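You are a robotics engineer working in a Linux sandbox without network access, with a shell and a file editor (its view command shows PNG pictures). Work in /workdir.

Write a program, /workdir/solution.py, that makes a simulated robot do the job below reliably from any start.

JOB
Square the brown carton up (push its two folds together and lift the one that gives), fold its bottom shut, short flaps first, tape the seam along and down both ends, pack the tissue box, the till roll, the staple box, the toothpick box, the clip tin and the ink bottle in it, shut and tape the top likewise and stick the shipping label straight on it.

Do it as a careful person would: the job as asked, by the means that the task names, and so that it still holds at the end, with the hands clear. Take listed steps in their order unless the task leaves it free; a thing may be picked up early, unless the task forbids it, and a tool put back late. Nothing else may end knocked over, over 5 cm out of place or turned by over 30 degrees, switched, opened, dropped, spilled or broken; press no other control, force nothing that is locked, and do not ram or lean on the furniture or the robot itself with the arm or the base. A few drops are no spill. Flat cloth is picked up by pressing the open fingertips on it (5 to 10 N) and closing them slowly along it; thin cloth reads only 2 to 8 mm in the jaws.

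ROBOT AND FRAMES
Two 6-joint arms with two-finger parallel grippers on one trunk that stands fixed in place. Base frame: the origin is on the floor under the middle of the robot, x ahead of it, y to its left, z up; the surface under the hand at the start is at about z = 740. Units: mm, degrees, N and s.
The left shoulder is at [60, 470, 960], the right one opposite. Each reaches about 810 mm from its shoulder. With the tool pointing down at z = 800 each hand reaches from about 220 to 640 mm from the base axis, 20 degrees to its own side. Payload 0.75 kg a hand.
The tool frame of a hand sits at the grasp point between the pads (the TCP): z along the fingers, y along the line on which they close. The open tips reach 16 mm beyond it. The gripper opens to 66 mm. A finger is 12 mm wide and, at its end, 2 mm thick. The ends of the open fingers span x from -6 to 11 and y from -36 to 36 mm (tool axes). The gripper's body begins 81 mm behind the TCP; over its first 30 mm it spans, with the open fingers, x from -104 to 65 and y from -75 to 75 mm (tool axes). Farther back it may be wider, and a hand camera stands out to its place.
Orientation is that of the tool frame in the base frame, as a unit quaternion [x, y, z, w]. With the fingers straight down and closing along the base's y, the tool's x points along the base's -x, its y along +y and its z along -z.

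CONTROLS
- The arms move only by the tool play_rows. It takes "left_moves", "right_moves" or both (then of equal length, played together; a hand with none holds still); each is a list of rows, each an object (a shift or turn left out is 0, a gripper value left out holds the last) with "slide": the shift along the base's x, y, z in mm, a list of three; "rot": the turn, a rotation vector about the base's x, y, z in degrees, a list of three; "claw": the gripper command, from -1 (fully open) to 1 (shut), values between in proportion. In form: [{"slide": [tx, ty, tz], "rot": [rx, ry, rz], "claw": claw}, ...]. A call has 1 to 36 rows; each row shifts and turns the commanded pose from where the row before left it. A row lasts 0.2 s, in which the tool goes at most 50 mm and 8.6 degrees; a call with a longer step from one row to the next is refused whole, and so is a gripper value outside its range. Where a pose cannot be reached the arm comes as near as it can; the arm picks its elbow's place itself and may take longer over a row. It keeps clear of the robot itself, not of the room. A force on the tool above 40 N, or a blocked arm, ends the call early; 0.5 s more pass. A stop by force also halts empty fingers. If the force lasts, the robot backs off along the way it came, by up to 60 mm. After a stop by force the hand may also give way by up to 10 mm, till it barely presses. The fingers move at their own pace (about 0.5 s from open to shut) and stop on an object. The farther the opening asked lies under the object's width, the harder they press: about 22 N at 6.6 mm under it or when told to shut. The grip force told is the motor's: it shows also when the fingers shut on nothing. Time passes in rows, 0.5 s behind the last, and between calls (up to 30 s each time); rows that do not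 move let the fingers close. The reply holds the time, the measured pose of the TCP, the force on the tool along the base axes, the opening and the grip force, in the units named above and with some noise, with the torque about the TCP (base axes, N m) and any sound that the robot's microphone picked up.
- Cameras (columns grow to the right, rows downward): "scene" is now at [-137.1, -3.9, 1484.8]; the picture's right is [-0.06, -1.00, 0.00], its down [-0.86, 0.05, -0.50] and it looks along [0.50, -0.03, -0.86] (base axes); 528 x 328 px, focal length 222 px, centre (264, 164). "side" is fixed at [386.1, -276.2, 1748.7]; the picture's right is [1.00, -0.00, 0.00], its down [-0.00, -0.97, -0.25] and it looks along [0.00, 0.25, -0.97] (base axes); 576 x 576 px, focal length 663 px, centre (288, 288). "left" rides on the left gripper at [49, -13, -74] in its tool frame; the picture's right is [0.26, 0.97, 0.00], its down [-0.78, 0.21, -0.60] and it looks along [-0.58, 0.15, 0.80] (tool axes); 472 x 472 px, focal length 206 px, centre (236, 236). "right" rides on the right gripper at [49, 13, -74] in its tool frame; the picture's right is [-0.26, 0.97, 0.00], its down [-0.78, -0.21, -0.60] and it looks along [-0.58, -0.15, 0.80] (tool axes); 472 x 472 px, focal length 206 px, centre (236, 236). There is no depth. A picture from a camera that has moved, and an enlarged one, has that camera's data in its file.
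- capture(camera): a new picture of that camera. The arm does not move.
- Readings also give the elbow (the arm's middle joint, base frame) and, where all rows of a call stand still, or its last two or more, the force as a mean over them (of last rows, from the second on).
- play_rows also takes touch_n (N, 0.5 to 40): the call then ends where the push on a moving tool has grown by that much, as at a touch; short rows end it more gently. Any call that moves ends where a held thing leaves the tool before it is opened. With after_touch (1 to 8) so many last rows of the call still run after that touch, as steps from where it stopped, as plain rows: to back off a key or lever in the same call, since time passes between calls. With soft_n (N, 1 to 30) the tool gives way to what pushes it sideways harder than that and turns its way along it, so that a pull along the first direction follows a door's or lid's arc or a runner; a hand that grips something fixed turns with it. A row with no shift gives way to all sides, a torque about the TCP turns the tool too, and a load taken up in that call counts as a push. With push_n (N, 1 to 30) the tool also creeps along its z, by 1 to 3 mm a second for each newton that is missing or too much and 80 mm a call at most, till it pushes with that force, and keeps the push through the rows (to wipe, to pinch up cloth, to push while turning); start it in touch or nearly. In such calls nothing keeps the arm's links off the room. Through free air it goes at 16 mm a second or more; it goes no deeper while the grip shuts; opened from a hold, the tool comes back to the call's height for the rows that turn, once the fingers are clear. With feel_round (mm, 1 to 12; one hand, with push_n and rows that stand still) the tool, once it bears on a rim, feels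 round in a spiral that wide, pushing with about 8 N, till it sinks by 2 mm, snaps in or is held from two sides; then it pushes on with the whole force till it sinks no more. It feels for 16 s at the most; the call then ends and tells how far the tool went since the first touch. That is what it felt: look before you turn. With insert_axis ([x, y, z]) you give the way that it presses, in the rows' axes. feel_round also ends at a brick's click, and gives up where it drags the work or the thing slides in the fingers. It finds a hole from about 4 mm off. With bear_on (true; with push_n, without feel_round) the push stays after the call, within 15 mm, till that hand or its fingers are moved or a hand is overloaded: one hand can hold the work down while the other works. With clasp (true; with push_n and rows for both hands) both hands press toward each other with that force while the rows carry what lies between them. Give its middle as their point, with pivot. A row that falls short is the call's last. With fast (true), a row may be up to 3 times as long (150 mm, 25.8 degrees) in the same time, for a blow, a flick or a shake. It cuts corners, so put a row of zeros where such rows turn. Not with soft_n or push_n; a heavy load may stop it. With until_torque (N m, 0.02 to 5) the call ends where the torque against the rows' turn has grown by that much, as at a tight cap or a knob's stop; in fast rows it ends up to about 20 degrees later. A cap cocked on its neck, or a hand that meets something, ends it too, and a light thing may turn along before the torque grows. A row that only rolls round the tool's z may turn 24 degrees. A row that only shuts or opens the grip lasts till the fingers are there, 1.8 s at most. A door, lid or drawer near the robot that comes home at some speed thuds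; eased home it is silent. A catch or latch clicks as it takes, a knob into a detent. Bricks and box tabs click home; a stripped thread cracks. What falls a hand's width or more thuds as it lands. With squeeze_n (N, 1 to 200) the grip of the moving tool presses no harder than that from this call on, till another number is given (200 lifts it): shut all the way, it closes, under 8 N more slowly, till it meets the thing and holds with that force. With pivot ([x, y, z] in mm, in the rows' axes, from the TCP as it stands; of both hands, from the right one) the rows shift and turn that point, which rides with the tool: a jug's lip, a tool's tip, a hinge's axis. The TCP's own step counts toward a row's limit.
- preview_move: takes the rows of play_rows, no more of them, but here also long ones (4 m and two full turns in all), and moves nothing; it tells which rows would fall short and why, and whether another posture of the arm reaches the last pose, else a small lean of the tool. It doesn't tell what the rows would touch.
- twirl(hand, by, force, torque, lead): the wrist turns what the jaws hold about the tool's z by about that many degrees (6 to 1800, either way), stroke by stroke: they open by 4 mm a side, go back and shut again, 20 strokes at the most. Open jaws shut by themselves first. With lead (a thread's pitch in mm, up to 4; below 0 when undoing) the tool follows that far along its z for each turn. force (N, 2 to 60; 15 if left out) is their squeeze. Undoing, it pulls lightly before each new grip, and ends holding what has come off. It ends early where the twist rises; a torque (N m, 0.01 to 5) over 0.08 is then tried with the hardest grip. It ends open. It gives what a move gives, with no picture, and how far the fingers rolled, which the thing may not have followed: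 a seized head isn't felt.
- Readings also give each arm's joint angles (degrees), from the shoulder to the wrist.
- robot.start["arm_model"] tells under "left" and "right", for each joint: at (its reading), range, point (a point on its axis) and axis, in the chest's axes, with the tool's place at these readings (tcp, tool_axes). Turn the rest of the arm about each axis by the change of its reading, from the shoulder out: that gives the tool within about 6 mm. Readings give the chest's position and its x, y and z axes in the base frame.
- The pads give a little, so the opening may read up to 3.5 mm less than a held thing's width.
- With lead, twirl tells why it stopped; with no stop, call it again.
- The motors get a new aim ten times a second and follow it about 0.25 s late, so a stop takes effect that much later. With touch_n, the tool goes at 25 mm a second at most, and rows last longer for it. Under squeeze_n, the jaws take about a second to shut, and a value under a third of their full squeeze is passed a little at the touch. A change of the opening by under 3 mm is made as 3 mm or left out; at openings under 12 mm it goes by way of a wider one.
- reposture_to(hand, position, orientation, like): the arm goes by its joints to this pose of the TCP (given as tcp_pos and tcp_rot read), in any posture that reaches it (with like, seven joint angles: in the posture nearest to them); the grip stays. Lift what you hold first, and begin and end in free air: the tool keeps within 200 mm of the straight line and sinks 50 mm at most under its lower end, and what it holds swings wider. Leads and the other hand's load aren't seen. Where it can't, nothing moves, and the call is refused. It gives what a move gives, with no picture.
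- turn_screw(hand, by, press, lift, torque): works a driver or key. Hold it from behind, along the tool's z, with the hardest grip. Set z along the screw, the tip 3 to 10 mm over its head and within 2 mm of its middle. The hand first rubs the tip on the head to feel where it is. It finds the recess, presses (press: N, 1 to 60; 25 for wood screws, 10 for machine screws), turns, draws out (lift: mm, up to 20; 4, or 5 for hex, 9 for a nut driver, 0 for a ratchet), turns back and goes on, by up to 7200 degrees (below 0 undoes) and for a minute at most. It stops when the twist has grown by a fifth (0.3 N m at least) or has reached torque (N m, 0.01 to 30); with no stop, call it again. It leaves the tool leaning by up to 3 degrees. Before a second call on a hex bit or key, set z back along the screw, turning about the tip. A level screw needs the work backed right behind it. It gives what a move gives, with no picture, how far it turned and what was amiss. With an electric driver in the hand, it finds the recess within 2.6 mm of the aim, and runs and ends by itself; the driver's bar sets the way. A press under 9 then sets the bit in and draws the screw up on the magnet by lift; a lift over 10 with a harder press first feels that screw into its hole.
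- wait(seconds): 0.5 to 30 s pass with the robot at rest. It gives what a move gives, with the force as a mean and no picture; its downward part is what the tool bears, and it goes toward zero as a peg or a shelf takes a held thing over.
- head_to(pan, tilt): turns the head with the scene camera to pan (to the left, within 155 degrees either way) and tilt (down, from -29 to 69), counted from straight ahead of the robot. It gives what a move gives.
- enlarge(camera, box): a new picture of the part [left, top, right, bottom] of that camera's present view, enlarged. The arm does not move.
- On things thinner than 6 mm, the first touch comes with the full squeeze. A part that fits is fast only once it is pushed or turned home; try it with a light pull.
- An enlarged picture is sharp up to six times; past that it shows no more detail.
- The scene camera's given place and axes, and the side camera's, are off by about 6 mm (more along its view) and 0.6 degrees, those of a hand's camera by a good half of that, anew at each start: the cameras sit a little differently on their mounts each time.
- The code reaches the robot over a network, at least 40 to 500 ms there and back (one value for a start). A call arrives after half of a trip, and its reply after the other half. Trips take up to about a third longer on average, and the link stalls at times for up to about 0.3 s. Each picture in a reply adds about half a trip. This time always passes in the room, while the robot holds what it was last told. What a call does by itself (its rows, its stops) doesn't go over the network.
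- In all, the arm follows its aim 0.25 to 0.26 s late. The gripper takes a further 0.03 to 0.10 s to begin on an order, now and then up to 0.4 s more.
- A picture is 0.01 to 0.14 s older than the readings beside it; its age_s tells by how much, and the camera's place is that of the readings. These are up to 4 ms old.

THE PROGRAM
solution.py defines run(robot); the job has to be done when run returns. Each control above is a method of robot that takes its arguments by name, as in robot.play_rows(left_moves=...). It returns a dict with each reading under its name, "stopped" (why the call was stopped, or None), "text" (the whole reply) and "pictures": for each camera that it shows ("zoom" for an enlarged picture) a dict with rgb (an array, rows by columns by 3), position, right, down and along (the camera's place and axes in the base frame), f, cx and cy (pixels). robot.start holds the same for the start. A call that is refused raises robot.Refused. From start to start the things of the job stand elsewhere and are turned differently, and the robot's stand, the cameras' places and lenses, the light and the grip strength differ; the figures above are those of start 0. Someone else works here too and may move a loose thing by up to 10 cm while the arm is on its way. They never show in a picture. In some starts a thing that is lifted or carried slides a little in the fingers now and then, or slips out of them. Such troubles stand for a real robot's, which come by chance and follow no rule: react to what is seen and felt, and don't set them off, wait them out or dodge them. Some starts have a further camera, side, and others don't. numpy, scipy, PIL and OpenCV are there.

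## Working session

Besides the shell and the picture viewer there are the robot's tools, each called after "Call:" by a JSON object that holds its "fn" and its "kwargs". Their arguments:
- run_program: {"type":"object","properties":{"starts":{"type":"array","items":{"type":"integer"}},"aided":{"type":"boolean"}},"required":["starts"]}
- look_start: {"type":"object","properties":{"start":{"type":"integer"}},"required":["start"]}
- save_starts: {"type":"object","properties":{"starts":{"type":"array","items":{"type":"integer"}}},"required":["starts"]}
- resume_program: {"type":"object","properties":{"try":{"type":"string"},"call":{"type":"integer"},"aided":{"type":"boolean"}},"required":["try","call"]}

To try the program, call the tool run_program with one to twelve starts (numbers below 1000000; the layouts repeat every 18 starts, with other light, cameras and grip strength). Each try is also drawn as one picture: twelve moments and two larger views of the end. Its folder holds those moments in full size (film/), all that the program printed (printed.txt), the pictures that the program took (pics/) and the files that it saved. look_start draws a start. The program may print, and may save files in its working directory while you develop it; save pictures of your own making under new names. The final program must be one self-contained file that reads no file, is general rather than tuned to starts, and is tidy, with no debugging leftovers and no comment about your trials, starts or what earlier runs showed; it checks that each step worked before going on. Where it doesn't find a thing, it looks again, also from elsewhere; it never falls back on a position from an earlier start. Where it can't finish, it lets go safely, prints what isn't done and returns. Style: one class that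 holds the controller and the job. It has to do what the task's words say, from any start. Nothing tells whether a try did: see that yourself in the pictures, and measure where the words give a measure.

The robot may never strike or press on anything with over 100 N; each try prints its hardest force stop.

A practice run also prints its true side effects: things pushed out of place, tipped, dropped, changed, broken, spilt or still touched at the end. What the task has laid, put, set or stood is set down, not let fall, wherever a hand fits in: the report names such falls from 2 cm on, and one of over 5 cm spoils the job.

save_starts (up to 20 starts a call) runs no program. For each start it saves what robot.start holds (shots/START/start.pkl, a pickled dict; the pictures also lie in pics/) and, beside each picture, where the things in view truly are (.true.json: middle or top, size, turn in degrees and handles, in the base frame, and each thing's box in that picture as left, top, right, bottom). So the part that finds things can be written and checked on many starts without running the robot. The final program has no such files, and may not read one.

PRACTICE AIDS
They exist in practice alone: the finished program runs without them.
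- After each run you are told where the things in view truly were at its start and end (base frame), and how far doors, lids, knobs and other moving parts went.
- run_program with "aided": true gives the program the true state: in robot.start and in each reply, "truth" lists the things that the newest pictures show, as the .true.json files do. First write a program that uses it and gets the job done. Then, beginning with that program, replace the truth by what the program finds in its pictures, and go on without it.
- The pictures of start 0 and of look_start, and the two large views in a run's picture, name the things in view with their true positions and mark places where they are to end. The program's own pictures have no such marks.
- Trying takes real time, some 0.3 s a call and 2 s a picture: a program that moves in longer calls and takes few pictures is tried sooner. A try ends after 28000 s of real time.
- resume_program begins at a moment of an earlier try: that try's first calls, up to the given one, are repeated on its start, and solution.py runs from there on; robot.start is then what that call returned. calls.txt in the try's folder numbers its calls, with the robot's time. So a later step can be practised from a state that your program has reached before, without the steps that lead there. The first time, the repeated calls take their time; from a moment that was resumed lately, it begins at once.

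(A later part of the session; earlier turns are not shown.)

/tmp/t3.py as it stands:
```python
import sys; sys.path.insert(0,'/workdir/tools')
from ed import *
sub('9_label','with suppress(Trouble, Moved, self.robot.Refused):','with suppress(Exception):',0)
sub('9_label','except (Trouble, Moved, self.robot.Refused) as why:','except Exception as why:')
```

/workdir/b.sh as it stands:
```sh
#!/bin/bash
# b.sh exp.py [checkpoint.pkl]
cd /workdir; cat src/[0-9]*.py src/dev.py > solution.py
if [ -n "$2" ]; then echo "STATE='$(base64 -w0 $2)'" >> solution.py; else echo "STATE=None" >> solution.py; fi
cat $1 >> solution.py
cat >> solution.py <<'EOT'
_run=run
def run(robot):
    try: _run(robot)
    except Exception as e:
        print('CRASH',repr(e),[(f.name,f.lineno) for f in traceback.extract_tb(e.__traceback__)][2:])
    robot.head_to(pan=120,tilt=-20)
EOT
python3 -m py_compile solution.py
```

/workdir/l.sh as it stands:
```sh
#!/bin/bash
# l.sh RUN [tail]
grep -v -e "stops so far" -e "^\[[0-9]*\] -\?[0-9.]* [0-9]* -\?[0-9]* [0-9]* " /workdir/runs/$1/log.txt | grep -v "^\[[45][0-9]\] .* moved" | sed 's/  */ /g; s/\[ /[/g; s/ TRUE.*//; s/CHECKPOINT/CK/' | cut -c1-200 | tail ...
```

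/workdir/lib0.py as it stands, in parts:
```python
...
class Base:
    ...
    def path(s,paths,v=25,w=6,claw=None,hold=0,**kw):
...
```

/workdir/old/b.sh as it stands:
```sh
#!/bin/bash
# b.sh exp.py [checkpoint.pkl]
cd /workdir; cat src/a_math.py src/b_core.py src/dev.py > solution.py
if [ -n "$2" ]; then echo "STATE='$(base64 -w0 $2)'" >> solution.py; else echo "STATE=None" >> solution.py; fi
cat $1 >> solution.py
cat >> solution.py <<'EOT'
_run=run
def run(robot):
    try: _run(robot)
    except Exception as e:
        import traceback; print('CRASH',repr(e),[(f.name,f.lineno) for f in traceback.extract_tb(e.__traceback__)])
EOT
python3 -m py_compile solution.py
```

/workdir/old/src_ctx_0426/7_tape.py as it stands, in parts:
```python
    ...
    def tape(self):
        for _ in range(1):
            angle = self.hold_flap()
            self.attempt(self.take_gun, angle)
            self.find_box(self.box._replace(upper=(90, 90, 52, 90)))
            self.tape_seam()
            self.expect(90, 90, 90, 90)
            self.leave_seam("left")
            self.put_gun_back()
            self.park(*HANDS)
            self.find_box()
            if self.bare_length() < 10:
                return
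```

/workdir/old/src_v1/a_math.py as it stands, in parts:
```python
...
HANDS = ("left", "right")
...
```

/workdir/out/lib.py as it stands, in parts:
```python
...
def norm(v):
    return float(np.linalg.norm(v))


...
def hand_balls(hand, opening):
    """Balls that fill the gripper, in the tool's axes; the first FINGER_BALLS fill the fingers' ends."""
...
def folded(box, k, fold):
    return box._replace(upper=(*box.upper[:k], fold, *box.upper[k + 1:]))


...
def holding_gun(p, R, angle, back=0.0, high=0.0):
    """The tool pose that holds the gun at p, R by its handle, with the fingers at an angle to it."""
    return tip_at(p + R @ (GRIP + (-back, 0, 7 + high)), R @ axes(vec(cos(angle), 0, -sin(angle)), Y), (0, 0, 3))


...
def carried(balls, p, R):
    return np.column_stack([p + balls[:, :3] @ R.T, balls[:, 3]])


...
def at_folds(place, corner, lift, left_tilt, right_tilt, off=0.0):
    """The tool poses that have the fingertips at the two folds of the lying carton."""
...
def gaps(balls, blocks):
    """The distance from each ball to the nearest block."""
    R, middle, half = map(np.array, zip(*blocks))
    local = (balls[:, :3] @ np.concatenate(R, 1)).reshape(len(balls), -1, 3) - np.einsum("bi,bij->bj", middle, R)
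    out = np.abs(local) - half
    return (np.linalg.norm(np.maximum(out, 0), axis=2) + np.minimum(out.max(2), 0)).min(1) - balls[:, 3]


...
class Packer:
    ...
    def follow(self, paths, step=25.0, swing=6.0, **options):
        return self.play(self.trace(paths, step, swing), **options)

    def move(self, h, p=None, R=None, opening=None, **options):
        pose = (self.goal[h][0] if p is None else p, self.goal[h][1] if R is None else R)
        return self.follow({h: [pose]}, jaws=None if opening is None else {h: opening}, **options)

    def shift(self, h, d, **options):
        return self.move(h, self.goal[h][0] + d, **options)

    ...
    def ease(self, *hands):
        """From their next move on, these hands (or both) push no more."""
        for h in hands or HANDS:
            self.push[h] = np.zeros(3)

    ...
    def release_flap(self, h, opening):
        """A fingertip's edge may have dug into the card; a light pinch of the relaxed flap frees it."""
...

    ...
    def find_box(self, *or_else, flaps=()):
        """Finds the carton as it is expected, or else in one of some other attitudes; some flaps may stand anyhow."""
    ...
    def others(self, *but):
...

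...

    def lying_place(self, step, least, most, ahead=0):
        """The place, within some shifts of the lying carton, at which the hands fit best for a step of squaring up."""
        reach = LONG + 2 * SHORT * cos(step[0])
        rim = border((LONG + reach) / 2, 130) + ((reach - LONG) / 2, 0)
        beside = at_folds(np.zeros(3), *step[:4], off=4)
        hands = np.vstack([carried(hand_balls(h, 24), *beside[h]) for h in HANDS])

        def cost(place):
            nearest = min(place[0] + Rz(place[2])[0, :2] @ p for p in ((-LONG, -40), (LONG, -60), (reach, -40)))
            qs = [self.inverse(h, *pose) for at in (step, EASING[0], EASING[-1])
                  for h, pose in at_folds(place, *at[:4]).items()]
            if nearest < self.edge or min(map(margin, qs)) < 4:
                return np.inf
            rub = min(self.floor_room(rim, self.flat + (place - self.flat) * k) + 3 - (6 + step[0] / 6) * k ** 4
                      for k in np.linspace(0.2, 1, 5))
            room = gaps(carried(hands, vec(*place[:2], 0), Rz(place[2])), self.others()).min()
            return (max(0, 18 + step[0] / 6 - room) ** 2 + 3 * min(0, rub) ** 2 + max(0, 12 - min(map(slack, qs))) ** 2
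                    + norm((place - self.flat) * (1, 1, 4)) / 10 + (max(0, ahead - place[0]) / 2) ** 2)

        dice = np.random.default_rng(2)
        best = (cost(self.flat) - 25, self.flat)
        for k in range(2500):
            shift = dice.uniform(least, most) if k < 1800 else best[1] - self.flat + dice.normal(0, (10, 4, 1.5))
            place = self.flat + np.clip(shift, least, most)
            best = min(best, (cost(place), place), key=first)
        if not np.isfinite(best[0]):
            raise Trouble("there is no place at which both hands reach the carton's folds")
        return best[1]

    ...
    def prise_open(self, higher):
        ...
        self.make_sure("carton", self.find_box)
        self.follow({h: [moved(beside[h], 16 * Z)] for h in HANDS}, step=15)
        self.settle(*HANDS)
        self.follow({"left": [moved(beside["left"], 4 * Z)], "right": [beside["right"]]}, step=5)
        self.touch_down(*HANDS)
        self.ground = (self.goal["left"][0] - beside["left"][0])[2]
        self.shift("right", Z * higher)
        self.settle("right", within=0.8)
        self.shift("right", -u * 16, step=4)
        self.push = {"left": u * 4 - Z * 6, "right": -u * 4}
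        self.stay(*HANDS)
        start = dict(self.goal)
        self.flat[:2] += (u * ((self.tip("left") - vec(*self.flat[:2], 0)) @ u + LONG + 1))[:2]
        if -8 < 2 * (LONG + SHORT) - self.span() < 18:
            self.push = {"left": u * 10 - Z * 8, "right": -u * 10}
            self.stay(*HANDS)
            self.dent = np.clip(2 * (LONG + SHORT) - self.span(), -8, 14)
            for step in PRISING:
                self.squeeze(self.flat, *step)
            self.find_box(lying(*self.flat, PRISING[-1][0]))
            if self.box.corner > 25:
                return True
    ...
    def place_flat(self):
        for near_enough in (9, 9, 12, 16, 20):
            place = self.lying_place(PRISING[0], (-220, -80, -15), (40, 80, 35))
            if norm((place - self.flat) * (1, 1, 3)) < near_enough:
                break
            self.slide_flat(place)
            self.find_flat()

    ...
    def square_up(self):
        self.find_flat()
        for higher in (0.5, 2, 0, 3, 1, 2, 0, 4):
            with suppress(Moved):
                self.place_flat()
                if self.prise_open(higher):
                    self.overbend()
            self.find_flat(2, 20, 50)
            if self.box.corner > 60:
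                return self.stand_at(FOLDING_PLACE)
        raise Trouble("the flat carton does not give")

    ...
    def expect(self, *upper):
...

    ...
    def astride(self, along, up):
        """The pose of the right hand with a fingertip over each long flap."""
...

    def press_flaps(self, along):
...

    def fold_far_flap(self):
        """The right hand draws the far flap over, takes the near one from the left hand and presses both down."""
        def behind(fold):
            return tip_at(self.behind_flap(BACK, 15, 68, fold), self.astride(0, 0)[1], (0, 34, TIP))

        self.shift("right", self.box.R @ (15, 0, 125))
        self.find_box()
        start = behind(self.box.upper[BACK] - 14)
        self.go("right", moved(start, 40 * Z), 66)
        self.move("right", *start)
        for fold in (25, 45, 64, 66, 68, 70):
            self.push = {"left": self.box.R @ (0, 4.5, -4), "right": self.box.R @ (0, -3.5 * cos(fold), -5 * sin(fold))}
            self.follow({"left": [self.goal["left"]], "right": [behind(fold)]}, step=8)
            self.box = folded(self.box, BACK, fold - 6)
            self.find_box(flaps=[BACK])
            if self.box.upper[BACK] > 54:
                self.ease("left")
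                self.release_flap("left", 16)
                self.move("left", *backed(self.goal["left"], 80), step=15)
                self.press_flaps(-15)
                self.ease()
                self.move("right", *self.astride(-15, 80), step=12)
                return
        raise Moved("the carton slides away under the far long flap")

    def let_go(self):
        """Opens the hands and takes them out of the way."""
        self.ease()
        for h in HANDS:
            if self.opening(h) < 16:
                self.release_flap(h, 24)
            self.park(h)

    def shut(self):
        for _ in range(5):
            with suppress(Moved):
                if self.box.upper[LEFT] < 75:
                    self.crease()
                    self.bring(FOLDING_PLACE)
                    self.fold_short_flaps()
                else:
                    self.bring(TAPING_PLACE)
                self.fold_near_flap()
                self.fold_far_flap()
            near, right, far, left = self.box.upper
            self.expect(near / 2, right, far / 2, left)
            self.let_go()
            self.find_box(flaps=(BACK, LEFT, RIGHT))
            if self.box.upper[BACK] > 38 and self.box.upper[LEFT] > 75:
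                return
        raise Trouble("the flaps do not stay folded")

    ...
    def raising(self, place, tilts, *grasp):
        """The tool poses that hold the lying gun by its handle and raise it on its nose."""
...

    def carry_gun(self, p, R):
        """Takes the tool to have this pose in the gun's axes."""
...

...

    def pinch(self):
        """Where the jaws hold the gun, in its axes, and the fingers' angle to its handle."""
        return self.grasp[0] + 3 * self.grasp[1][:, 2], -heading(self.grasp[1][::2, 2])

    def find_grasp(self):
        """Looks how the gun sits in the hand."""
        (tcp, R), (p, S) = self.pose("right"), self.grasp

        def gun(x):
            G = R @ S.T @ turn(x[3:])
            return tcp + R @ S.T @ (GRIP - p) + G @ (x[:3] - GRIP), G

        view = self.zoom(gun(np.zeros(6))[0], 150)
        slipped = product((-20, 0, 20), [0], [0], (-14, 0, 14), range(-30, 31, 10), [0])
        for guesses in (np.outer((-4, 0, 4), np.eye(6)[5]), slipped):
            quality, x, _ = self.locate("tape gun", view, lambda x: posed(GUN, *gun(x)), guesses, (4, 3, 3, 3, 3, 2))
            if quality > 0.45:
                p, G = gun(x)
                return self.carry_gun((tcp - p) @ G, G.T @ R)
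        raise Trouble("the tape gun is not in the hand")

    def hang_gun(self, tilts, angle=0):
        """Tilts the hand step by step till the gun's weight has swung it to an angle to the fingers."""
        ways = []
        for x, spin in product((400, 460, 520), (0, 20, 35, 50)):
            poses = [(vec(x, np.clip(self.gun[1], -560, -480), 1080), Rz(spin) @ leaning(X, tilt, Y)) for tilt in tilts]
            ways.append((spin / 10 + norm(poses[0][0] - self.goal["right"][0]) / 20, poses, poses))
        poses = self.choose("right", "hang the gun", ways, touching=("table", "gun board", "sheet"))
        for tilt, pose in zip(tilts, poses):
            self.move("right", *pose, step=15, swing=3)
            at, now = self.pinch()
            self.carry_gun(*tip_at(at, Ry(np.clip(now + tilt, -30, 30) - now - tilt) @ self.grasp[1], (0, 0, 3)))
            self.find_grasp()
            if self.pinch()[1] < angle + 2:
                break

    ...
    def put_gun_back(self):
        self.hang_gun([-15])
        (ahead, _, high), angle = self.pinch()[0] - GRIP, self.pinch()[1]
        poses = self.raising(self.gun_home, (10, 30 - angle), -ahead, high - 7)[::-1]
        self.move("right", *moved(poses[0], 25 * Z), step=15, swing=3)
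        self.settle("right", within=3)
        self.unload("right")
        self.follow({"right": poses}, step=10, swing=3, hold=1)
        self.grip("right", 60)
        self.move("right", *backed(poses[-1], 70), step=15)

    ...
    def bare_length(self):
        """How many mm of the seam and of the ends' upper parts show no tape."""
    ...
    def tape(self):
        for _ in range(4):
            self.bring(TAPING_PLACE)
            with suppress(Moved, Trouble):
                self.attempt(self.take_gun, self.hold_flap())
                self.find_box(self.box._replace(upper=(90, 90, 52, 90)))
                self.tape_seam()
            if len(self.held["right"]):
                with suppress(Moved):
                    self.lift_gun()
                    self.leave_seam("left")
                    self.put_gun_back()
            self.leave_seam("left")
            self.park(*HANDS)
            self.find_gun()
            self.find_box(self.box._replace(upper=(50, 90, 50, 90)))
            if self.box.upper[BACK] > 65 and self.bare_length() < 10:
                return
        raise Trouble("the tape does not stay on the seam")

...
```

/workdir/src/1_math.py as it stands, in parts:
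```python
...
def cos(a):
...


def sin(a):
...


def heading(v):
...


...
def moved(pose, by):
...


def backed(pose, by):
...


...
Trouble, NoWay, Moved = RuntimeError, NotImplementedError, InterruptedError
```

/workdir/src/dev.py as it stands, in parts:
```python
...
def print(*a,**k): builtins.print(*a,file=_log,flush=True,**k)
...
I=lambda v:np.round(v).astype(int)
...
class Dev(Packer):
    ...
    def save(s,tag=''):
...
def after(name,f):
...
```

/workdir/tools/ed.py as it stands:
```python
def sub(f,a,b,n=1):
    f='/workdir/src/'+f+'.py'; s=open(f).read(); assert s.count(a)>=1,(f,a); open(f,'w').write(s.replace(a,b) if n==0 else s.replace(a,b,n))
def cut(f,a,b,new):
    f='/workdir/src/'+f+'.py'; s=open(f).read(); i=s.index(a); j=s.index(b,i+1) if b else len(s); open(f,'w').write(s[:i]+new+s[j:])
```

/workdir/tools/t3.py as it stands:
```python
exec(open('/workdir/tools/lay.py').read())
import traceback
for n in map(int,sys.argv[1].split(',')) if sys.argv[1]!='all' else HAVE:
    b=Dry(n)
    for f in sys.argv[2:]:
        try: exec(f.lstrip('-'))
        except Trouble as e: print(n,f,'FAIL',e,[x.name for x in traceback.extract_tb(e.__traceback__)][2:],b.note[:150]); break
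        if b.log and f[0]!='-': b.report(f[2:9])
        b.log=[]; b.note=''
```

```bash
cd /workdir && python3 - <<'E'
import sys; sys.path.insert(0,'tools')
from ed import *
cut('6_fold','        for fold in (25, 45, 64, 66, 68, 70):','    def let_go','''        while self.box.upper[BACK] < 58:
            was = self.box.upper[BACK]
            fold = np.clip(was + 20, 25, 67)
            self.push = {"left": self.box.R @ (0, 4.5, -4), "right": self.box.R @ (0, -3.5 * cos(fold), -5 * sin(fold))}
            self.follow({"left": [self.goal["left"]], "right": [behind(fold)]}, step=8)
            self.box = folded(self.box, BACK, fold - 6)
            self.find_box(flaps=[BACK])
            if self.box.upper[BACK] < min(was + 4, 58):
                raise Moved("the carton slides away under the far long flap")
        self.ease("left")
        self.release_flap("left", 16)
        self.move("left", *backed(self.goal["left"], 80), step=15)
        self.press_flaps(-15)
        self.ease()
        self.move("right", *self.astride(-15, 80), step=12)

''')
sub('6_fold','''        for _ in range(5):
            with suppress(Moved):''','''        for _ in range(5):
            with suppress(Moved, Trouble):''')
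cut('7_tape','    def pinch(self):','    def find_grasp','''    def pinch(self):
        """How the jaws hold the gun: the fingers' angle to its handle, and how far back and how high on it."""
        ahead, _, high = self.grasp[0] + 3 * self.grasp[1][:, 2] - GRIP
        return -heading(self.grasp[1][::2, 2]), -ahead, high - 7

''')
sub('7_tape','range(-30, 31, 10), [0])','range(-30, 31, 10), (-10, 0, 10))')
cut('7_tape','            at, now = self.pinch()','                break','''            now, *place = self.pinch()
            self.carry_gun(*holding_gun(np.zeros(3), np.eye(3), np.clip(now + tilt, -30, 30) - tilt, *place))
            self.find_grasp()
            if self.pinch()[0] < angle + 2:
''')
cut('7_tape','        (ahead, _, high), angle = self.pinch()[0]','        self.move("right", *moved(poses[0], 25','''        angle, *place = self.pinch()
        poses = self.raising(self.gun_home, (10, 30 - angle), *place)[::-1]
''')
sub('7_tape','''            if self.box.upper[BACK] > 65 and self.bare_length() < 10:
                return
''','''            if self.bare_length() < 10:
                return self.expect(90, 90, 90, 90)
''')
E
grep -n "class \|Trouble =\|Moved =\|NoWay" src/1_math.py; grep -n "pinch()" src/*.py; ./l.sh 148_start304 400 | head -40; ./l.sh 148_start306 400 | head -30
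```

```text
211:Trouble, NoWay, Moved = RuntimeError, NotImplementedError, InterruptedError
src/7_tape.py:90:            now, *place = self.pinch()
src/7_tape.py:93:            if self.pinch()[0] < angle + 2:
src/7_tape.py:123:        angle, *place = self.pinch()
views 20 flat [537. -178.9 -107.8]
CK 67 square_up t=86
[76] box L [416 -275 -109 2 0 0 0 0] q=0.65 off [4 -1 -1 0] err [0 3 1 1 0 0 0 0] dz 0
 [84] TEXT left hand out of reach, approached as far as the arm can: row 1 (row 1: the arm would meet the robot's body; short by 4.0 mm and 0.0 degrees)
[86] box L [365 -281 -93 2 0 0 0 0] q=0.64 off [-1 3 -4 0] err [1 3 1 0 1 0 0 -2] dz 0
 [94] STOP stopped in row 4 (left hand): the force on the tool passed its limit at 40 N (the readings are from after the 
[94] RESYNC left [4.6 4.5 2. 0.6 -3.2 0.4]
[94] RESYNC right [-0.8 0.8 1. 1.2 -1.3 -2.5]
[115] box L [371 -240 -97 2 0 0 0 0] q=0.64x2 off [6 42 -5 0] err [1 2 1 0 1 0 0 -1] dz -0
prise 0.5 False ground 30.9 dent 14
[118] box L [371 -239 -98 2 0 0 0 0] q=0.67x4 off [6 34 -5 0] err [1 2 1 0 0 0 0 0] dz 0
[127] box L [358 -277 -89 2 0 0 0 0] q=0.63 off [-4 2 0 0] err [1 2 0 0 2 0 0 -2] dz -0
[150] box L [361 -253 -90 40 0 0 0 0] q=0.58x2 off [2 23 -1 38] err [2 1 1 1 2 0 0 -2] dz -3
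prise 2 True ground 2.9 dent 10
[160] th=135 span=149 | l e=[1 -4 -4] r=1 f=[-2 -2 4] op=24 | r e=[2 5 3] r=1 f=[-5 1 -5] op=24
[171] box L [381 -257 -90 77 0 0 0 0] q=0.65x4 off [-4 3 0 -1] err [1 2 1 0 0 0 0 0] dz -0
[179] release | r e=[1 4 6] r=1 f=[3 3 -11] op=2
[184] box U [420 -202 -75 81 0 0 -1 1] q=0.63x2 off [0 -2 0 4] err [2 2 1 0 0 0 0 -1] dz -1
CK 184 shut t=272
[193] release | r e=[-1 -3 5] r=1 f=[4 5 -5] op=3
[198] box U [427 -199 -70 83 -1 0 -1 21] q=0.64 off [7 1 5 -7] err [1 3 1 0 1 0 0 0] dz -1
[205] release | r e=[-1 1 1] r=1 f=[5 2 -6] op=3
[210] box U [416 -195 -73 87 -1 23 -1 21] q=0.60 off [-4 5 2 -3] err [2 3 1 0 0 1 0 0] dz -1
[219] box U [415 -190 -72 88 -1 106 -1 98] q=0.67 off [-1 5 0 1] err [1 3 1 0 0 2 0 0] dz -1
[228] RESYNC right [0.1 -1.1 2.5 -0.1 -1.6 0.1]
[232] box U [412 -195 -79 91 66 89 16 90] q=0.56x6 off [-2 -6 -6 2] err [6 1 0 1 4 1 1 2] dz -4
[234] box U [400 -197 -83 90 61 88 35 86] q=0.58x6 off [-13 -2 -3 -1] err [1 3 1 0 0 0 0 -2] dz -1
[236] box U [398 -199 -83 90 61 87 61 87] q=0.60x6 off [-2 -1 0 -1] err [1 2 1 0 -1 -1 0 -1] dz -1
[236] release | l e=[-3 -2 -2] r=1 f=[5 2 0] op=4
[242] release | l e=[0 0 -5] r=1 f=[-2 4 3] op=16
[248] box U [401 -197 -85 90 45 89 45 89] q=0.67x16 off [4 1 -2 0] err [1 2 1 0 1 3 1 89] dz -1
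CK 248 tape t=378
[270] grip right 21.8 32.5
[273] grasp at [361 225 -49] lean 1 a=-15 pin [-10 -4 -1] wag [0 -1] q=0.59
[275] grasp at [361 235 -43] lean 0 a=-17 pin [-10 -5 0] wag [0 0] q=0.58
[277] grasp at [362 235 -44] lean 0 a=-23 pin [-11 -5 -2] wag [0 0] q=0.61
[279] grasp at [363 234 -44] lean 0 a=-28 pin [-11 -4 -2] wag [0 0] q=0.61
[281] grasp at [364 234 -44] lean 0 a=-34 pin [-11 -4 -3] wag [0 0] q=0.63
[283] grasp at [403 70 -90] lean -1 a=-34 pin [-11 -4 -1] wag [-1 0] q=0.65
[287] grasp at [138 14 75] lean 20 a=-34 pin [-15 -5 -2] wag [-1 0] q=0.65
views 21 flat [416.6 -75.9 -102.2]
CK 68 square_up t=102
 [92] STOP stopped in row 4 (right hand): the force on the tool passed its limit at 44 N (the readings are from after the
[92] RESYNC left [0.5 0.8 0.2 0.9 -1.3 -1.1]
[92] RESYNC right [3.9 0.1 -0.8 2.6 -0.2 -0.5]
[100] box L [370 -187 -98 2 0 0 0 0] q=0.68x2 off [-11 -21 7 0] err [-4 1 0 0 0 0 0 0] dz 0
prise 0.5 False ground 2.0 dent 1
[103] box L [362 -191 -95 2 0 0 0 0] q=0.68x4 off [-20 -31 10 0] err [-3 1 0 0 0 0 0 0] dz 0
[134] box L [387 -139 -103 41 0 0 0 0] q=0.66x2 off [12 27 0 39] err [-1 0 0 0 0 0 0 0] dz -2
prise 2 True ground 2.2 dent 8
[144] th=135 span=150 | l e=[-3 0 -9] r=1 f=[-1 -3 5] op=24 | r e=[0 2 5] r=1 f=[-3 0 -2] op=24
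[155] box L [381 -176 -102 77 0 0 0 0] q=0.67x4 off [5 3 1 -1] err [-2 1 0 0 0 0 0 0] dz -0
[162] release | r e=[-1 -2 4] r=0 f=[0 0 -2] op=3
[167] box U [381 -193 -75 73 0 1 0 0] q=0.68x2 off [1 7 0 -4] err [-1 0 0 0 0 0 0 0] dz -1
CK 167 shut t=279
[175] release | r e=[-1 0 -1] r=0 f=[1 1 -1] op=3
[180] box U [389 -199 -69 83 0 1 0 21] q=0.67 off [9 1 6 -7] err [-2 0 0 0 1 0 0 1] dz -1
[187] release | r e=[1 2 -1] r=0 f=[1 0 -3] op=3
[192] box U [373 -197 -72 86 -1 24 0 21] q=0.67 off [-7 3 3 -4] err [-1 0 0 0 0 1 0 1] dz -1
[195] box U [373 -197 -72 86 -2 24 0 21] q=0.63 off [0 0 0 -4] err [-1 0 0 0 0 1 0 1] dz -1
[200] box U [371 -189 -71 88 -1 108 -2 93] q=0.67 off [-2 8 1 2] err [-2 1 0 0 1 2 -1 -1] dz -1
[212] box U [371 -196 -77 90 63 88 15 89] q=0.53x6 off [0 -8 -6 2] err [2 -1 0 0 2 0 1 0] dz -6
[214] box U [357 -199 -83 91 62 90 31 87] q=0.62x6 off [-14 -3 -6 1] err [0 0 0 0 1 2 1 -1] dz -1
[216] box U [346 -203 -84 89 62 91 49 88] q=0.54x6 off [-11 -4 -1 -2] err [-2 1 0 0 -1 3 0 -1] dz -1
[218] box U [346 -204 -84 89 61 90 64 86] q=0.53x6 off [0 0 0 0] err [-2 0 0 0 -1 90 -2 -3] dz -1
[218] release | l e=[-9 -5 -3] r=1 f=[5 3 -1] op=4
[227] box U [351 -201 -89 90 45 89 45 86] q=0.67x16 off [5 3 -5 1] err [-2 0 0 0 2 2 0 86] dz -1
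CK 227 tape t=385
[245] grip right 21.8 21.7
[248] grasp at [284 176 -42] lean -4 a=-8 pin [-2 -2 4] wag [3 4] q=0.45
```

```bash
cd /workdir && for d in runs/1[0-5][0-9]_start*; do [ -f $d/log.txt ] && { s=${d#*start}; r=$(grep -h "^prise" $d/log.txt | awk '{printf "%s:%s(g%s,d%s) ",$2,substr($3,1,1),$5,$7}'); [ -n "$r" ] && echo "L$((s%18)) ${d:5} $r"; }; done | sort -V | awk '{k=$1; $1=""; a[k]=a[k] " |" $0} END {for (k in a) print k, a[k]}' | sort -V | sed 's/_start/_/g' | cut -c1-420; grep -n "def hand_balls" -B2 -A22 src/1_math.py
```

```text
L0  | 104_36 0.5:T(g1.1,d) | 110_54 0.5:T(g1.9,d) | 113_72 0.5:T(g1.6,d) | 135_90 0.5:T(g2.6,d9) | 141_216 0.5:T(g3.1,d8) | 148_306 0.5:F(g2.0,d1) 2:T(g2.2,d8)
L1  | 102_19 0.5:T(g,d) | 110_37 0.5:T(g1.7,d) | 125_55 0.5:T(g2.9,d) | 132_73 0.5:T(g2.3,d8) | 148_307 0.5:T(g1.1,d8)
L2  | 104_38 0.5:T(g2.4,d) | 125_56 0.5:T(g1.6,d) | 132_74 0.5:T(g2.9,d10) | 148_308 0.5:T(g4.5,d11)
L3  | 104_39 0.5:T(g3.0,d) | 125_57 0.5:T(g1.4,d) 2:T(g1.5,d) 0:T(g1.3,d) 3:T(g1.5,d) 1:T(g1.5,d) | 130_57 0.5:T(g1.3,d) | 131_57 0.5:T(g2.2,d10) | 132_75 0.5:F(g19.0,d99) 2:F(g1.1,d10) 0:F(g1.0,d10) 3:F(g1.1,d10) 1:F(g1.2,d10) 2:F(g3.0,d10) 0:T(g1.2,d10) | 133_75 3:F(g1.1,d10) | 134_75 0:F(g1.2,d10) 1:F(g9.0,d10) | 135_75 0.5:T(g1.7,d11) | 135_93 0.5:T(g2.9,d11) | 148_309 0.5:T(g2.9,d10)
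L4  | 125_58 0.5:T(g4.7,d) | 132_76 0.5:T(g6.0,d8) | 148_310 0.5:T(g5.2,d8)
L5  | 110_41 0.5:T(g2.6,d) | 113_59 0.5:T(g4.7,d) | 132_77 0.5:T(g3.1,d9) | 148_311 0.5:T(g2.8,d9)
L6  | 104_42 0.5:T(g3.6,d) | 113_60 0.5:T(g6.4,d) | 132_78 0.5:T(g4.2,d7) | 148_312 0.5:T(g5.9,d6)
L7  | 104_43 0.5:F(g2.9,d) 2:T(g3.2,d) | 125_61 0.5:T(g3.3,d) | 132_79 0.5:T(g3.0,d8) | 148_313 0.5:T(g3.4,d9)
L8  | 104_44 0.5:F(g2.2,d) 2:T(g2.4,d) | 125_62 0.5:T(g3.9,d) | 132_80 0.5:T(g2.3,d10)
L9  | 104_45 0.5:T(g3.1,d) | 113_63 0.5:T(g4.1,d) | 132_81 0.5:T(g4.4,d9)
L10  | 102_28 0.5:T(g,d) | 110_46 0.5:T(g5.7,d) | 113_64 0.5:T(g3.0,d) | 132_82 0.5:T(g3.8,d7) 2:T(g4.0,d7)
L11  | 110_47 0.5:T(g3.3,d) | 113_65 0.5:T(g4.8,d) | 125_83 0.5:T(g4.7,d) | 135_101 0.5:T(g4.8,d6)
L12  | 102_12 0.5:T(g,d) | 110_48 0.5:T(g5.2,d) 2:T(g5.6,d) | 125_66 0.5:T(g4.4,d) | 135_84 0.5:T(g3.9,d11)
L13  | 113_67 0.5:T(g2.1,d) | 125_85 0.5:T(g3.6,d) | 135_103 0.5:T(g4.4,d8) | 148_301 0.5:T(g2.6,d7)
L14  | 102_14 0.5:T(g,d) | 110_50 0.5:F(g3.1,d) 2:T(g3.1,d) | 113_68 0.5:F(g5.3,d) 2:T(g2.9,d) | 135_86 0.5:T(g4.8,d9)
L15  | 102_15 0.5:T(g,d) | 110_51 0.5:T(g2.4,d) | 125_69 0.5:T(g3.3,d) | 135_87 0.5:T(g1.5,d9)
L16  | 110_52 0.5:T(g3.3,d) | 113_70 0.5:T(g3.4,d) | 131_52 0.5:T(g4.4,d10) | 131_70 0.5:T(g4.1,d10) | 135_88 0.5:T(g3.3,d9) | 148_304 0.5:F(g30.9,d14) 2:T(g2.9,d10)
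L17  | 102_17 0.5:T(g,d) | 110_53 0.5:T(g3.8,d) | 113_71 0.5:T(g3.3,d) | 135_89 0.5:T(g4.4,d8)
186-
187-
188:def hand_balls(hand, opening):
189-    """Balls that fill the gripper, in the tool's axes; the first FINGER_BALLS fill the fingers' ends."""
190-    finger = ((3.5, 2, 12, 3), (6.5, 5, 0, 4.5), (9.5, 9, -14, 6.5), (12.5, 13.5, -30, 9), (16, 18, -50, 12),
191-              (14, 18, -68, 12))
192-    return np.array([(i * x, j * (opening / 2 + y), z, r) for x, y, z, r in finger for i in (-1, 1) for j in (-1, 1)]
193-                    + [(x, y, -87, 13) for x in (-7, 7) for y in range(-63, 64, 21)]
194-                    + [(-12, 0, -116, 24), (-52, 0, -116, 18), (-90, 0, -120, 29), (50, 13 * side(hand), -80, 14),
195-                       (35, 13 * side(hand), -95, 10), (0, 0, -150, 31), (0, 0, -180, 33), (0, 0, -205, 33)])
196-
197-
198-FINGER_BALLS = 16
199-
200-
201-def arm_balls(hand, q, foot, tool):
202-    """The balls of a tool, and of the arm that holds it, in the base frame."""
203-    elbow, wrist, tcp, R = chain(hand, q, foot)
204-    part = np.linspace(0.15, 1, 7)[:, None]
205-    middles = np.vstack([tcp + tool[:, :3] @ R.T, wrist + (elbow - wrist) * part,
206-                         shoulder(hand) + (elbow - shoulder(hand)) * part[1::2]])
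207-    return np.column_stack([middles, np.r_[tool[:, 3], [34] * 7, [45] * 3]])
208-
209-
210-# Why a step ends early: it has failed; no pose fits (a kind of Trouble); a thing is not where it was, so look again.
```

```bash
cd /workdir && python3 - <<'E'
import sys; sys.path.insert(0,'tools')
from ed import *
sub('5_square','''    def lying_place(self, step, least, most, ahead=0):''','''    def fold_room(self, place, step):
        """How far the hands are from what stands on the table, when they are at the folds of the lying carton."""
        poses = at_folds(place, *step[:4], off=4)
        return gaps(np.vstack([carried(hand_balls(h, 24), *poses[h]) for h in HANDS]), self.others()).min()

    def lying_place(self, step, least, most, ahead=0):''')
sub('5_square','''        beside = at_folds(np.zeros(3), *step[:4], off=4)
        hands = np.vstack([carried(hand_balls(h, 24), *beside[h]) for h in HANDS])
''','')
cut('5_square','''            room = gaps(carried(hands,''','''        dice = np.random.default_rng(2)''','''            cramped = max(0, 18 + step[0] / 6 - self.fold_room(place, step))
            return (cramped ** 2 + 3 * min(0, rub) ** 2 + max(0, 12 - min(map(slack, qs))) ** 2
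                    + norm((place - self.flat) * (1, 1, 4)) / 10 + (max(0, ahead - place[0]) / 2) ** 2)

''')
sub('5_square','''        for near_enough in (9, 9, 12, 16, 20):
            place = self.lying_place(PRISING[0], (-220, -80, -15), (40, 80, 35))
            if norm((place - self.flat) * (1, 1, 3)) < near_enough:''','''        for near_enough in (9, 9, 12, 16, 20, 20):
            place = self.lying_place(PRISING[0], (-220, -80, -15), (40, 80, 35))
            if norm((place - self.flat) * (1, 1, 3)) < near_enough and self.fold_room(self.flat, PRISING[0]) > 2:''')
sub('5_square','''        self.shift("right", -u * 16, step=4)
''','''        stopped = self.shift("right", -u * 16, step=4)
''')
sub('5_square','''        if -8 < 2 * (LONG''','''        if not stopped and -8 < 2 * (LONG''')
sub('5_square','(0.5, 2, 0, 3, 1, 2, 0, 4)','(1.3, 2.2, 0.5, 3, 0, 2, 1, 4)')
E
cat > e.py <<'E'
def run(robot):
    b=Dev(robot,STATE)
    S=['get_bearings','square_up','shut']
    after('place_flat',lambda s:print('prise room %.1f'%s.fold_room(s.flat,PRISING[0]),I(s.flat)))
    for k in range(b.__dict__.get('stage',0),len(S)):
        b.stage=k
        if k: b.save(S[k])
        getattr(b,S[k])()
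    print('ALL DONE')
E
./b.sh e.py; cat dry.sh; ls tools
```

```text
#!/bin/bash
cd /workdir; export OMP_NUM_THREADS=1
python3 tools/t3.py 0,2,4,6,8,10,12,14,16 "$@" > /tmp/o0 2>&1 & python3 tools/t3.py 1,3,5,7,9,11,13,15,17 "$@" > /tmp/o1 2>&1; wait; cat /tmp/o0 /tmp/o1 | sort -s -n -k1,1
L.py
berth.py
boxes.py
cal1.py
cal2.py
cal3.py
cal4.py
drift.py
ed.py
falseq.py
goodq.py
gunfit.py
k.py
kin.py
lay.py
mont.py
ov.py
rips.py
rolls.py
t1.py
t2.py
t3.py
top.py
u.py
verify.py
wall.py
zs.py
```

Call:
{"fn": "run_program", "kwargs": {"starts": [304,306,307,309,43,44,50,68,75,82,48,73], "aided": true}}

```text
start 304: the program ran to its end; ended at 358 s after 223 calls; force stops 0; side effects: none; picture: runs/152_start304/film.png
truly, at the start (base frame, mm): tissue box middle [549.0, 166.0, 768.0], turned -105.0 degrees; brown carton inside top [495.0, -169.0, 823.0], turned -109.0 degrees; till roll middle [398.0, 206.0, 776.0], turned 165.0 degrees; staple box middle [574.0, 259.0, 761.0], turned -105.0 degrees; toothpick box middle [423.0, 300.0, 763.0], turned -105.0 degrees; clip tin middle [499.0, 279.0, 762.0], turned 165.0 degrees; ink bottle middle [473.0, 186.0, 779.0], turned 165.0 degrees; shipping label middle [443.0, 75.0, 823.0], turned 165.0 degrees; label feeder middle [437.0, 50.0, 785.0], turned 165.0 degrees; goods board middle [464.0, 152.0, 744.0], turned 165.0 degrees; brown carton left bottom flap middle [463.0, -131.0, 748.0], turned to 0.0 degrees (shut 90.0, open 0.0); brown carton front bottom flap middle [451.0, -154.0, 742.0], turned to 0.0 degrees (shut 90.0, open 0.0); brown carton back bottom flap middle [400.0, -306.0, 751.0], turned to 0.0 degrees (shut 90.0, open 0.0); brown carton left wall middle [545.0,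 -159.0, 748.0], turned to 2.0 degrees (shut 90.0, open 0.0); brown carton back wall middle [487.0, -335.0, 751.0], turned to 178.0 degrees (shut 90.0, open 0.0); brown carton left top flap middle [628.0, -187.0, 748.0], turned to 0.0 degrees (shut 90.0, open 0.0)
truly, at the end (base frame, mm): brown carton middle [316.0, -200.0, 871.0], turned -87.0 degrees; tissue box middle [549.0, 166.0, 768.0], turned -105.0 degrees; brown carton inside top [398.0, -197.0, 916.0], turned -87.0 degrees; till roll middle [398.0, 206.0, 776.0], turned 165.0 degrees; staple box middle [574.0, 259.0, 761.0], turned -105.0 degrees; toothpick box middle [423.0, 300.0, 763.0], turned -105.0 degrees; clip tin middle [499.0, 279.0, 762.0], turned 165.0 degrees; ink bottle middle [473.0, 186.0, 779.0], turned 165.0 degrees; shipping label middle [443.0, 75.0, 823.0], turned 165.0 degrees; brown carton right wall middle [403.0, -304.0, 871.0], turned to 89.7 degrees (shut 90.0, open 0.0); brown carton right bottom flap middle [401.0, -263.0, 920.0], turned to 86.8 degrees (shut 90.0, open 0.0); brown carton front bottom flap middle [344.0, -199.0, 952.0], turned to 43.2 degrees (shut 90.0, open 0.0); red tape gun middle [528.0, -565.0, 777.0], turned 11.0 degrees; brown carton right top flap middle [403.0, -304.0, 784.0], turned to 0.1 degrees (shut 90.0, open 0.0); tape gun board middle [530.0, -568.0, 744.0], turned -79.0 degrees; brown carton back bottom flap middle [452.0, -195.0, 951.0], turned to 44.1 degrees (shut 90.0, open 0.0)
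truly, parts that move: brown carton left bottom flap turns from 90 (shut) to 0 (open) degrees: 0 at the start, -0.1 to 96.5 on the way, 86.7 at the end; brown carton front bottom flap turns from 90 (shut) to 0 (open) degrees: 0 at the start, -5.7 to 90.2 on the way, 43.2 at the end; brown carton back bottom flap turns from 90 (shut) to 0 (open) degrees: 0 at the start, -6.9 to 90.3 on the way, 44.1 at the end; brown carton left wall turns from 90 (shut) to 0 (open) degrees: 2 at the start, 2 to 135 on the way, 89.7 at the end; brown carton back wall turns from 90 (shut) to 0 (open) degrees: 178 at the start, 45 to 178 on the way, 90.3 at the end; brown carton left top flap turns from 90 (shut) to 0 (open) degrees: 0 at the start, 0 to 0 on the way, 0 at the end; brown carton back top flap turns from 90 (shut) to 0 (open) degrees: 0 at the start, 0 to 3.8 on the way, 1.8 at the end; brown carton right bottom flap turns from 90 (shut) to 0 (open) degrees: -0 at the start, -0 to 104.3 on the way, 86.8 at the end

start 306: the program ran to its end; ended at 356 s after 202 calls; force stops 0; side effects: none; picture: runs/152_start306/film.png
truly, at the start (base frame, mm): brown carton middle [420.0, -77.0, 742.0], turned -102.0 degrees; tissue box middle [375.0, 215.0, 768.0], turned 78.0 degrees; brown carton inside top [376.0, -68.0, 823.0], turned -102.0 degrees; till roll middle [528.0, 184.0, 776.0], turned -12.0 degrees; staple box middle [355.0, 120.0, 761.0], turned 78.0 degrees; toothpick box middle [508.0, 88.0, 763.0], turned 78.0 degrees; clip tin middle [432.0, 104.0, 762.0], turned -12.0 degrees; ink bottle middle [451.0, 199.0, 779.0], turned -12.0 degrees; shipping label middle [474.0, 312.0, 823.0], turned -12.0 degrees; brown carton left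 wall middle [425.0, -52.0, 748.0], turned to 2.0 degrees (shut 90.0, open 0.0); brown carton back wall middle [386.0, -233.0, 751.0], turned to 178.0 degrees (shut 90.0, open 0.0); brown carton left bottom flap middle [340.0, -34.0, 748.0], turned to 0.0 degrees (shut 90.0, open 0.0); brown carton front bottom flap middle [331.0, -58.0, 742.0], turned to 0.0 degrees (shut 90.0, open 0.0); brown carton left top flap middle [511.0, -71.0, 748.0], turned to 0.0 degrees (shut 90.0, open 0.0); brown carton front top flap middle [509.0, -96.0, 742.0], turned to 0.0 degrees (shut 90.0, open 0.0); brown carton back bottom flap middle [297.0, -214.0, 751.0], turned to 0.0 degrees (shut 90.0, open 0.0)
truly, at the end (base frame, mm): brown carton middle [279.0, -204.0, 871.0], turned -89.0 degrees; tissue box middle [375.0, 215.0, 768.0], turned 78.0 degrees; brown carton inside top [361.0, -203.0, 916.0], turned -89.0 degrees; till roll middle [528.0, 184.0, 776.0], turned -12.0 degrees; staple box middle [355.0, 120.0, 761.0], turned 78.0 degrees; toothpick box middle [508.0, 88.0, 763.0], turned 78.0 degrees; clip tin middle [432.0, 104.0, 762.0], turned -12.0 degrees; ink bottle middle [451.0, 199.0, 779.0], turned -12.0 degrees; shipping label middle [474.0, 312.0, 823.0], turned -12.0 degrees; brown carton right wall middle [363.0, -310.0, 871.0], turned to 89.6 degrees (shut 90.0, open 0.0); red tape gun middle [381.0, -464.0, 777.0], turned 5.0 degrees; brown carton right bottom flap middle [362.0, -269.0, 920.0], turned to 86.9 degrees (shut 90.0, open 0.0); tape gun board middle [383.0, -467.0, 744.0], turned -85.0 degrees; brown carton front bottom flap middle [307.0, -204.0, 952.0], turned to 43.3 degrees (shut 90.0, open 0.0); brown carton right top flap middle [363.0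, -310.0, 784.0], turned to -0.0 degrees (shut 90.0, open 0.0); brown carton back bottom flap middle [414.0, -203.0, 951.0], turned to 44.4 degrees (shut 90.0, open 0.0)
truly, parts that move: brown carton left wall turns from 90 (shut) to 0 (open) degrees: 2 at the start, 2 to 135 on the way, 89.6 at the end; brown carton back wall turns from 90 (shut) to 0 (open) degrees: 178 at the start, 45 to 178 on the way, 90.4 at the end; brown carton left bottom flap turns from 90 (shut) to 0 (open) degrees: 0 at the start, -0.6 to 98.9 on the way, 86.8 at the end; brown carton front bottom flap turns from 90 (shut) to 0 (open) degrees: 0 at the start, -2 to 90.2 on the way, 43.3 at the end; brown carton left top flap turns from 90 (shut) to 0 (open) degrees: 0 at the start, 0 to 0 on the way, 0 at the end; brown carton front top flap turns from 90 (shut) to 0 (open) degrees: 0 at the start, -3.1 to 4.7 on the way, -0.3 at the end; brown carton back bottom flap turns from 90 (shut) to 0 (open) degrees: 0 at the start, -6.2 to 90.3 on the way, 44.4 at the end; brown carton back top flap turns from 90 (shut) to 0 (open) degrees: 0 at the start, 0 to 5.3 on the way, 1.7 at the end

start 307: the program ran to its end; ended at 539 s after 287 calls; force stops 0; side effects: none; picture: runs/152_start307/film.png
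truly, at the start (base frame, mm): tissue box middle [415.0, 258.0, 768.0], turned 2.0 degrees; brown carton inside top [443.0, -63.0, 823.0], turned -111.0 degrees; till roll middle [421.0, 102.0, 776.0], turned -88.0 degrees; staple box middle [319.0, 254.0, 761.0], turned 2.0 degrees; toothpick box middle [325.0, 98.0, 763.0], turned 2.0 degrees; clip tin middle [322.0, 176.0, 762.0], turned -88.0 degrees; ink bottle middle [418.0, 180.0, 779.0], turned -88.0 degrees; shipping label middle [533.0, 184.0, 823.0], turned -88.0 degrees; brown carton back bottom flap middle [341.0, -195.0, 751.0], turned to 0.0 degrees (shut 90.0, open 0.0); brown carton front bottom flap middle [400.0, -46.0, 742.0], turned to 0.0 degrees (shut 90.0, open 0.0); brown carton left bottom flap middle [413.0, -24.0, 748.0], turned to 0.0 degrees (shut 90.0, open 0.0); brown carton back wall middle [426.0, -228.0, 751.0], turned to 178.0 degrees (shut 90.0, open 0.0); brown carton left wall middle [494.0, -56.0, 748.0], turned to 2.0 degrees (shut 90.0, open 0.0); goods board middle [453.0, 181.0, 744.0], turned -88.0 degrees; label feeder middle [559.0, 185.0, 785.0], turned -88.0 degrees; brown carton back top flap middle [511.0, -262.0, 751.0], turned to 0.0 degrees (shut 90.0, open 0.0)
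truly, at the end (base frame, mm): brown carton middle [339.0, -152.0, 871.0], turned -103.0 degrees; tissue box middle [415.0, 258.0, 768.0], turned 2.0 degrees; brown carton inside top [419.0, -171.0, 916.0], turned -103.0 degrees; till roll middle [421.0, 102.0, 776.0], turned -88.0 degrees; staple box middle [319.0, 254.0, 761.0], turned 2.0 degrees; toothpick box middle [325.0, 98.0, 763.0], turned 2.0 degrees; clip tin middle [322.0, 176.0, 762.0], turned -88.0 degrees; ink bottle middle [418.0, 180.0, 779.0], turned -88.0 degrees; shipping label middle [533.0, 184.0, 823.0], turned -88.0 degrees; brown carton right wall middle [395.0, -276.0, 871.0], turned to 89.4 degrees (shut 90.0, open 0.0); brown carton right bottom flap middle [404.0, -236.0, 922.0], turned to 84.4 degrees (shut 90.0, open 0.0); red tape gun middle [512.0, -481.0, 777.0], turned 2.0 degrees; tape gun board middle [514.0, -484.0, 744.0], turned -88.0 degrees; brown carton right top flap middle [394.0, -276.0, 784.0], turned to -0.0 degrees (shut 90.0, open 0.0); brown carton front bottom flap middle [360.0, -157.0, 956.0], turned to 32.5 degrees (shut 90.0, open 0.0); brown carton back bottom flap middle [495.0, -190.0, 963.0], turned to 4.0 degrees (shut 90.0, open 0.0)
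truly, parts that move: brown carton back bottom flap turns from 90 (shut) to 0 (open) degrees: 0 at the start, -6.9 to 17.4 on the way, 4 at the end; brown carton front bottom flap turns from 90 (shut) to 0 (open) degrees: 0 at the start, -1.5 to 60.7 on the way, 32.5 at the end; brown carton left bottom flap turns from 90 (shut) to 0 (open) degrees: 0 at the start, -0.7 to 94.4 on the way, 86 at the end; brown carton back wall turns from 90 (shut) to 0 (open) degrees: 178 at the start, 45 to 178 on the way, 90.6 at the end; brown carton left wall turns from 90 (shut) to 0 (open) degrees: 2 at the start, 2 to 135 on the way, 89.4 at the end; brown carton back top flap turns from 90 (shut) to 0 (open) degrees: 0 at the start, 0 to 1.6 on the way, 1.6 at the end; brown carton right bottom flap turns from 90 (shut) to 0 (open) degrees: -0 at the start, -0 to 105.7 on the way, 84.4 at the end; brown carton left top flap turns from 90 (shut) to 0 (open) degrees: 0 at the start, -0.5 to 0 on the way, -0.3 at the end

start 309: the program ran to its end; ended at 375 s after 200 calls; force stops 0; side effects: none; picture: runs/152_start309/film.png
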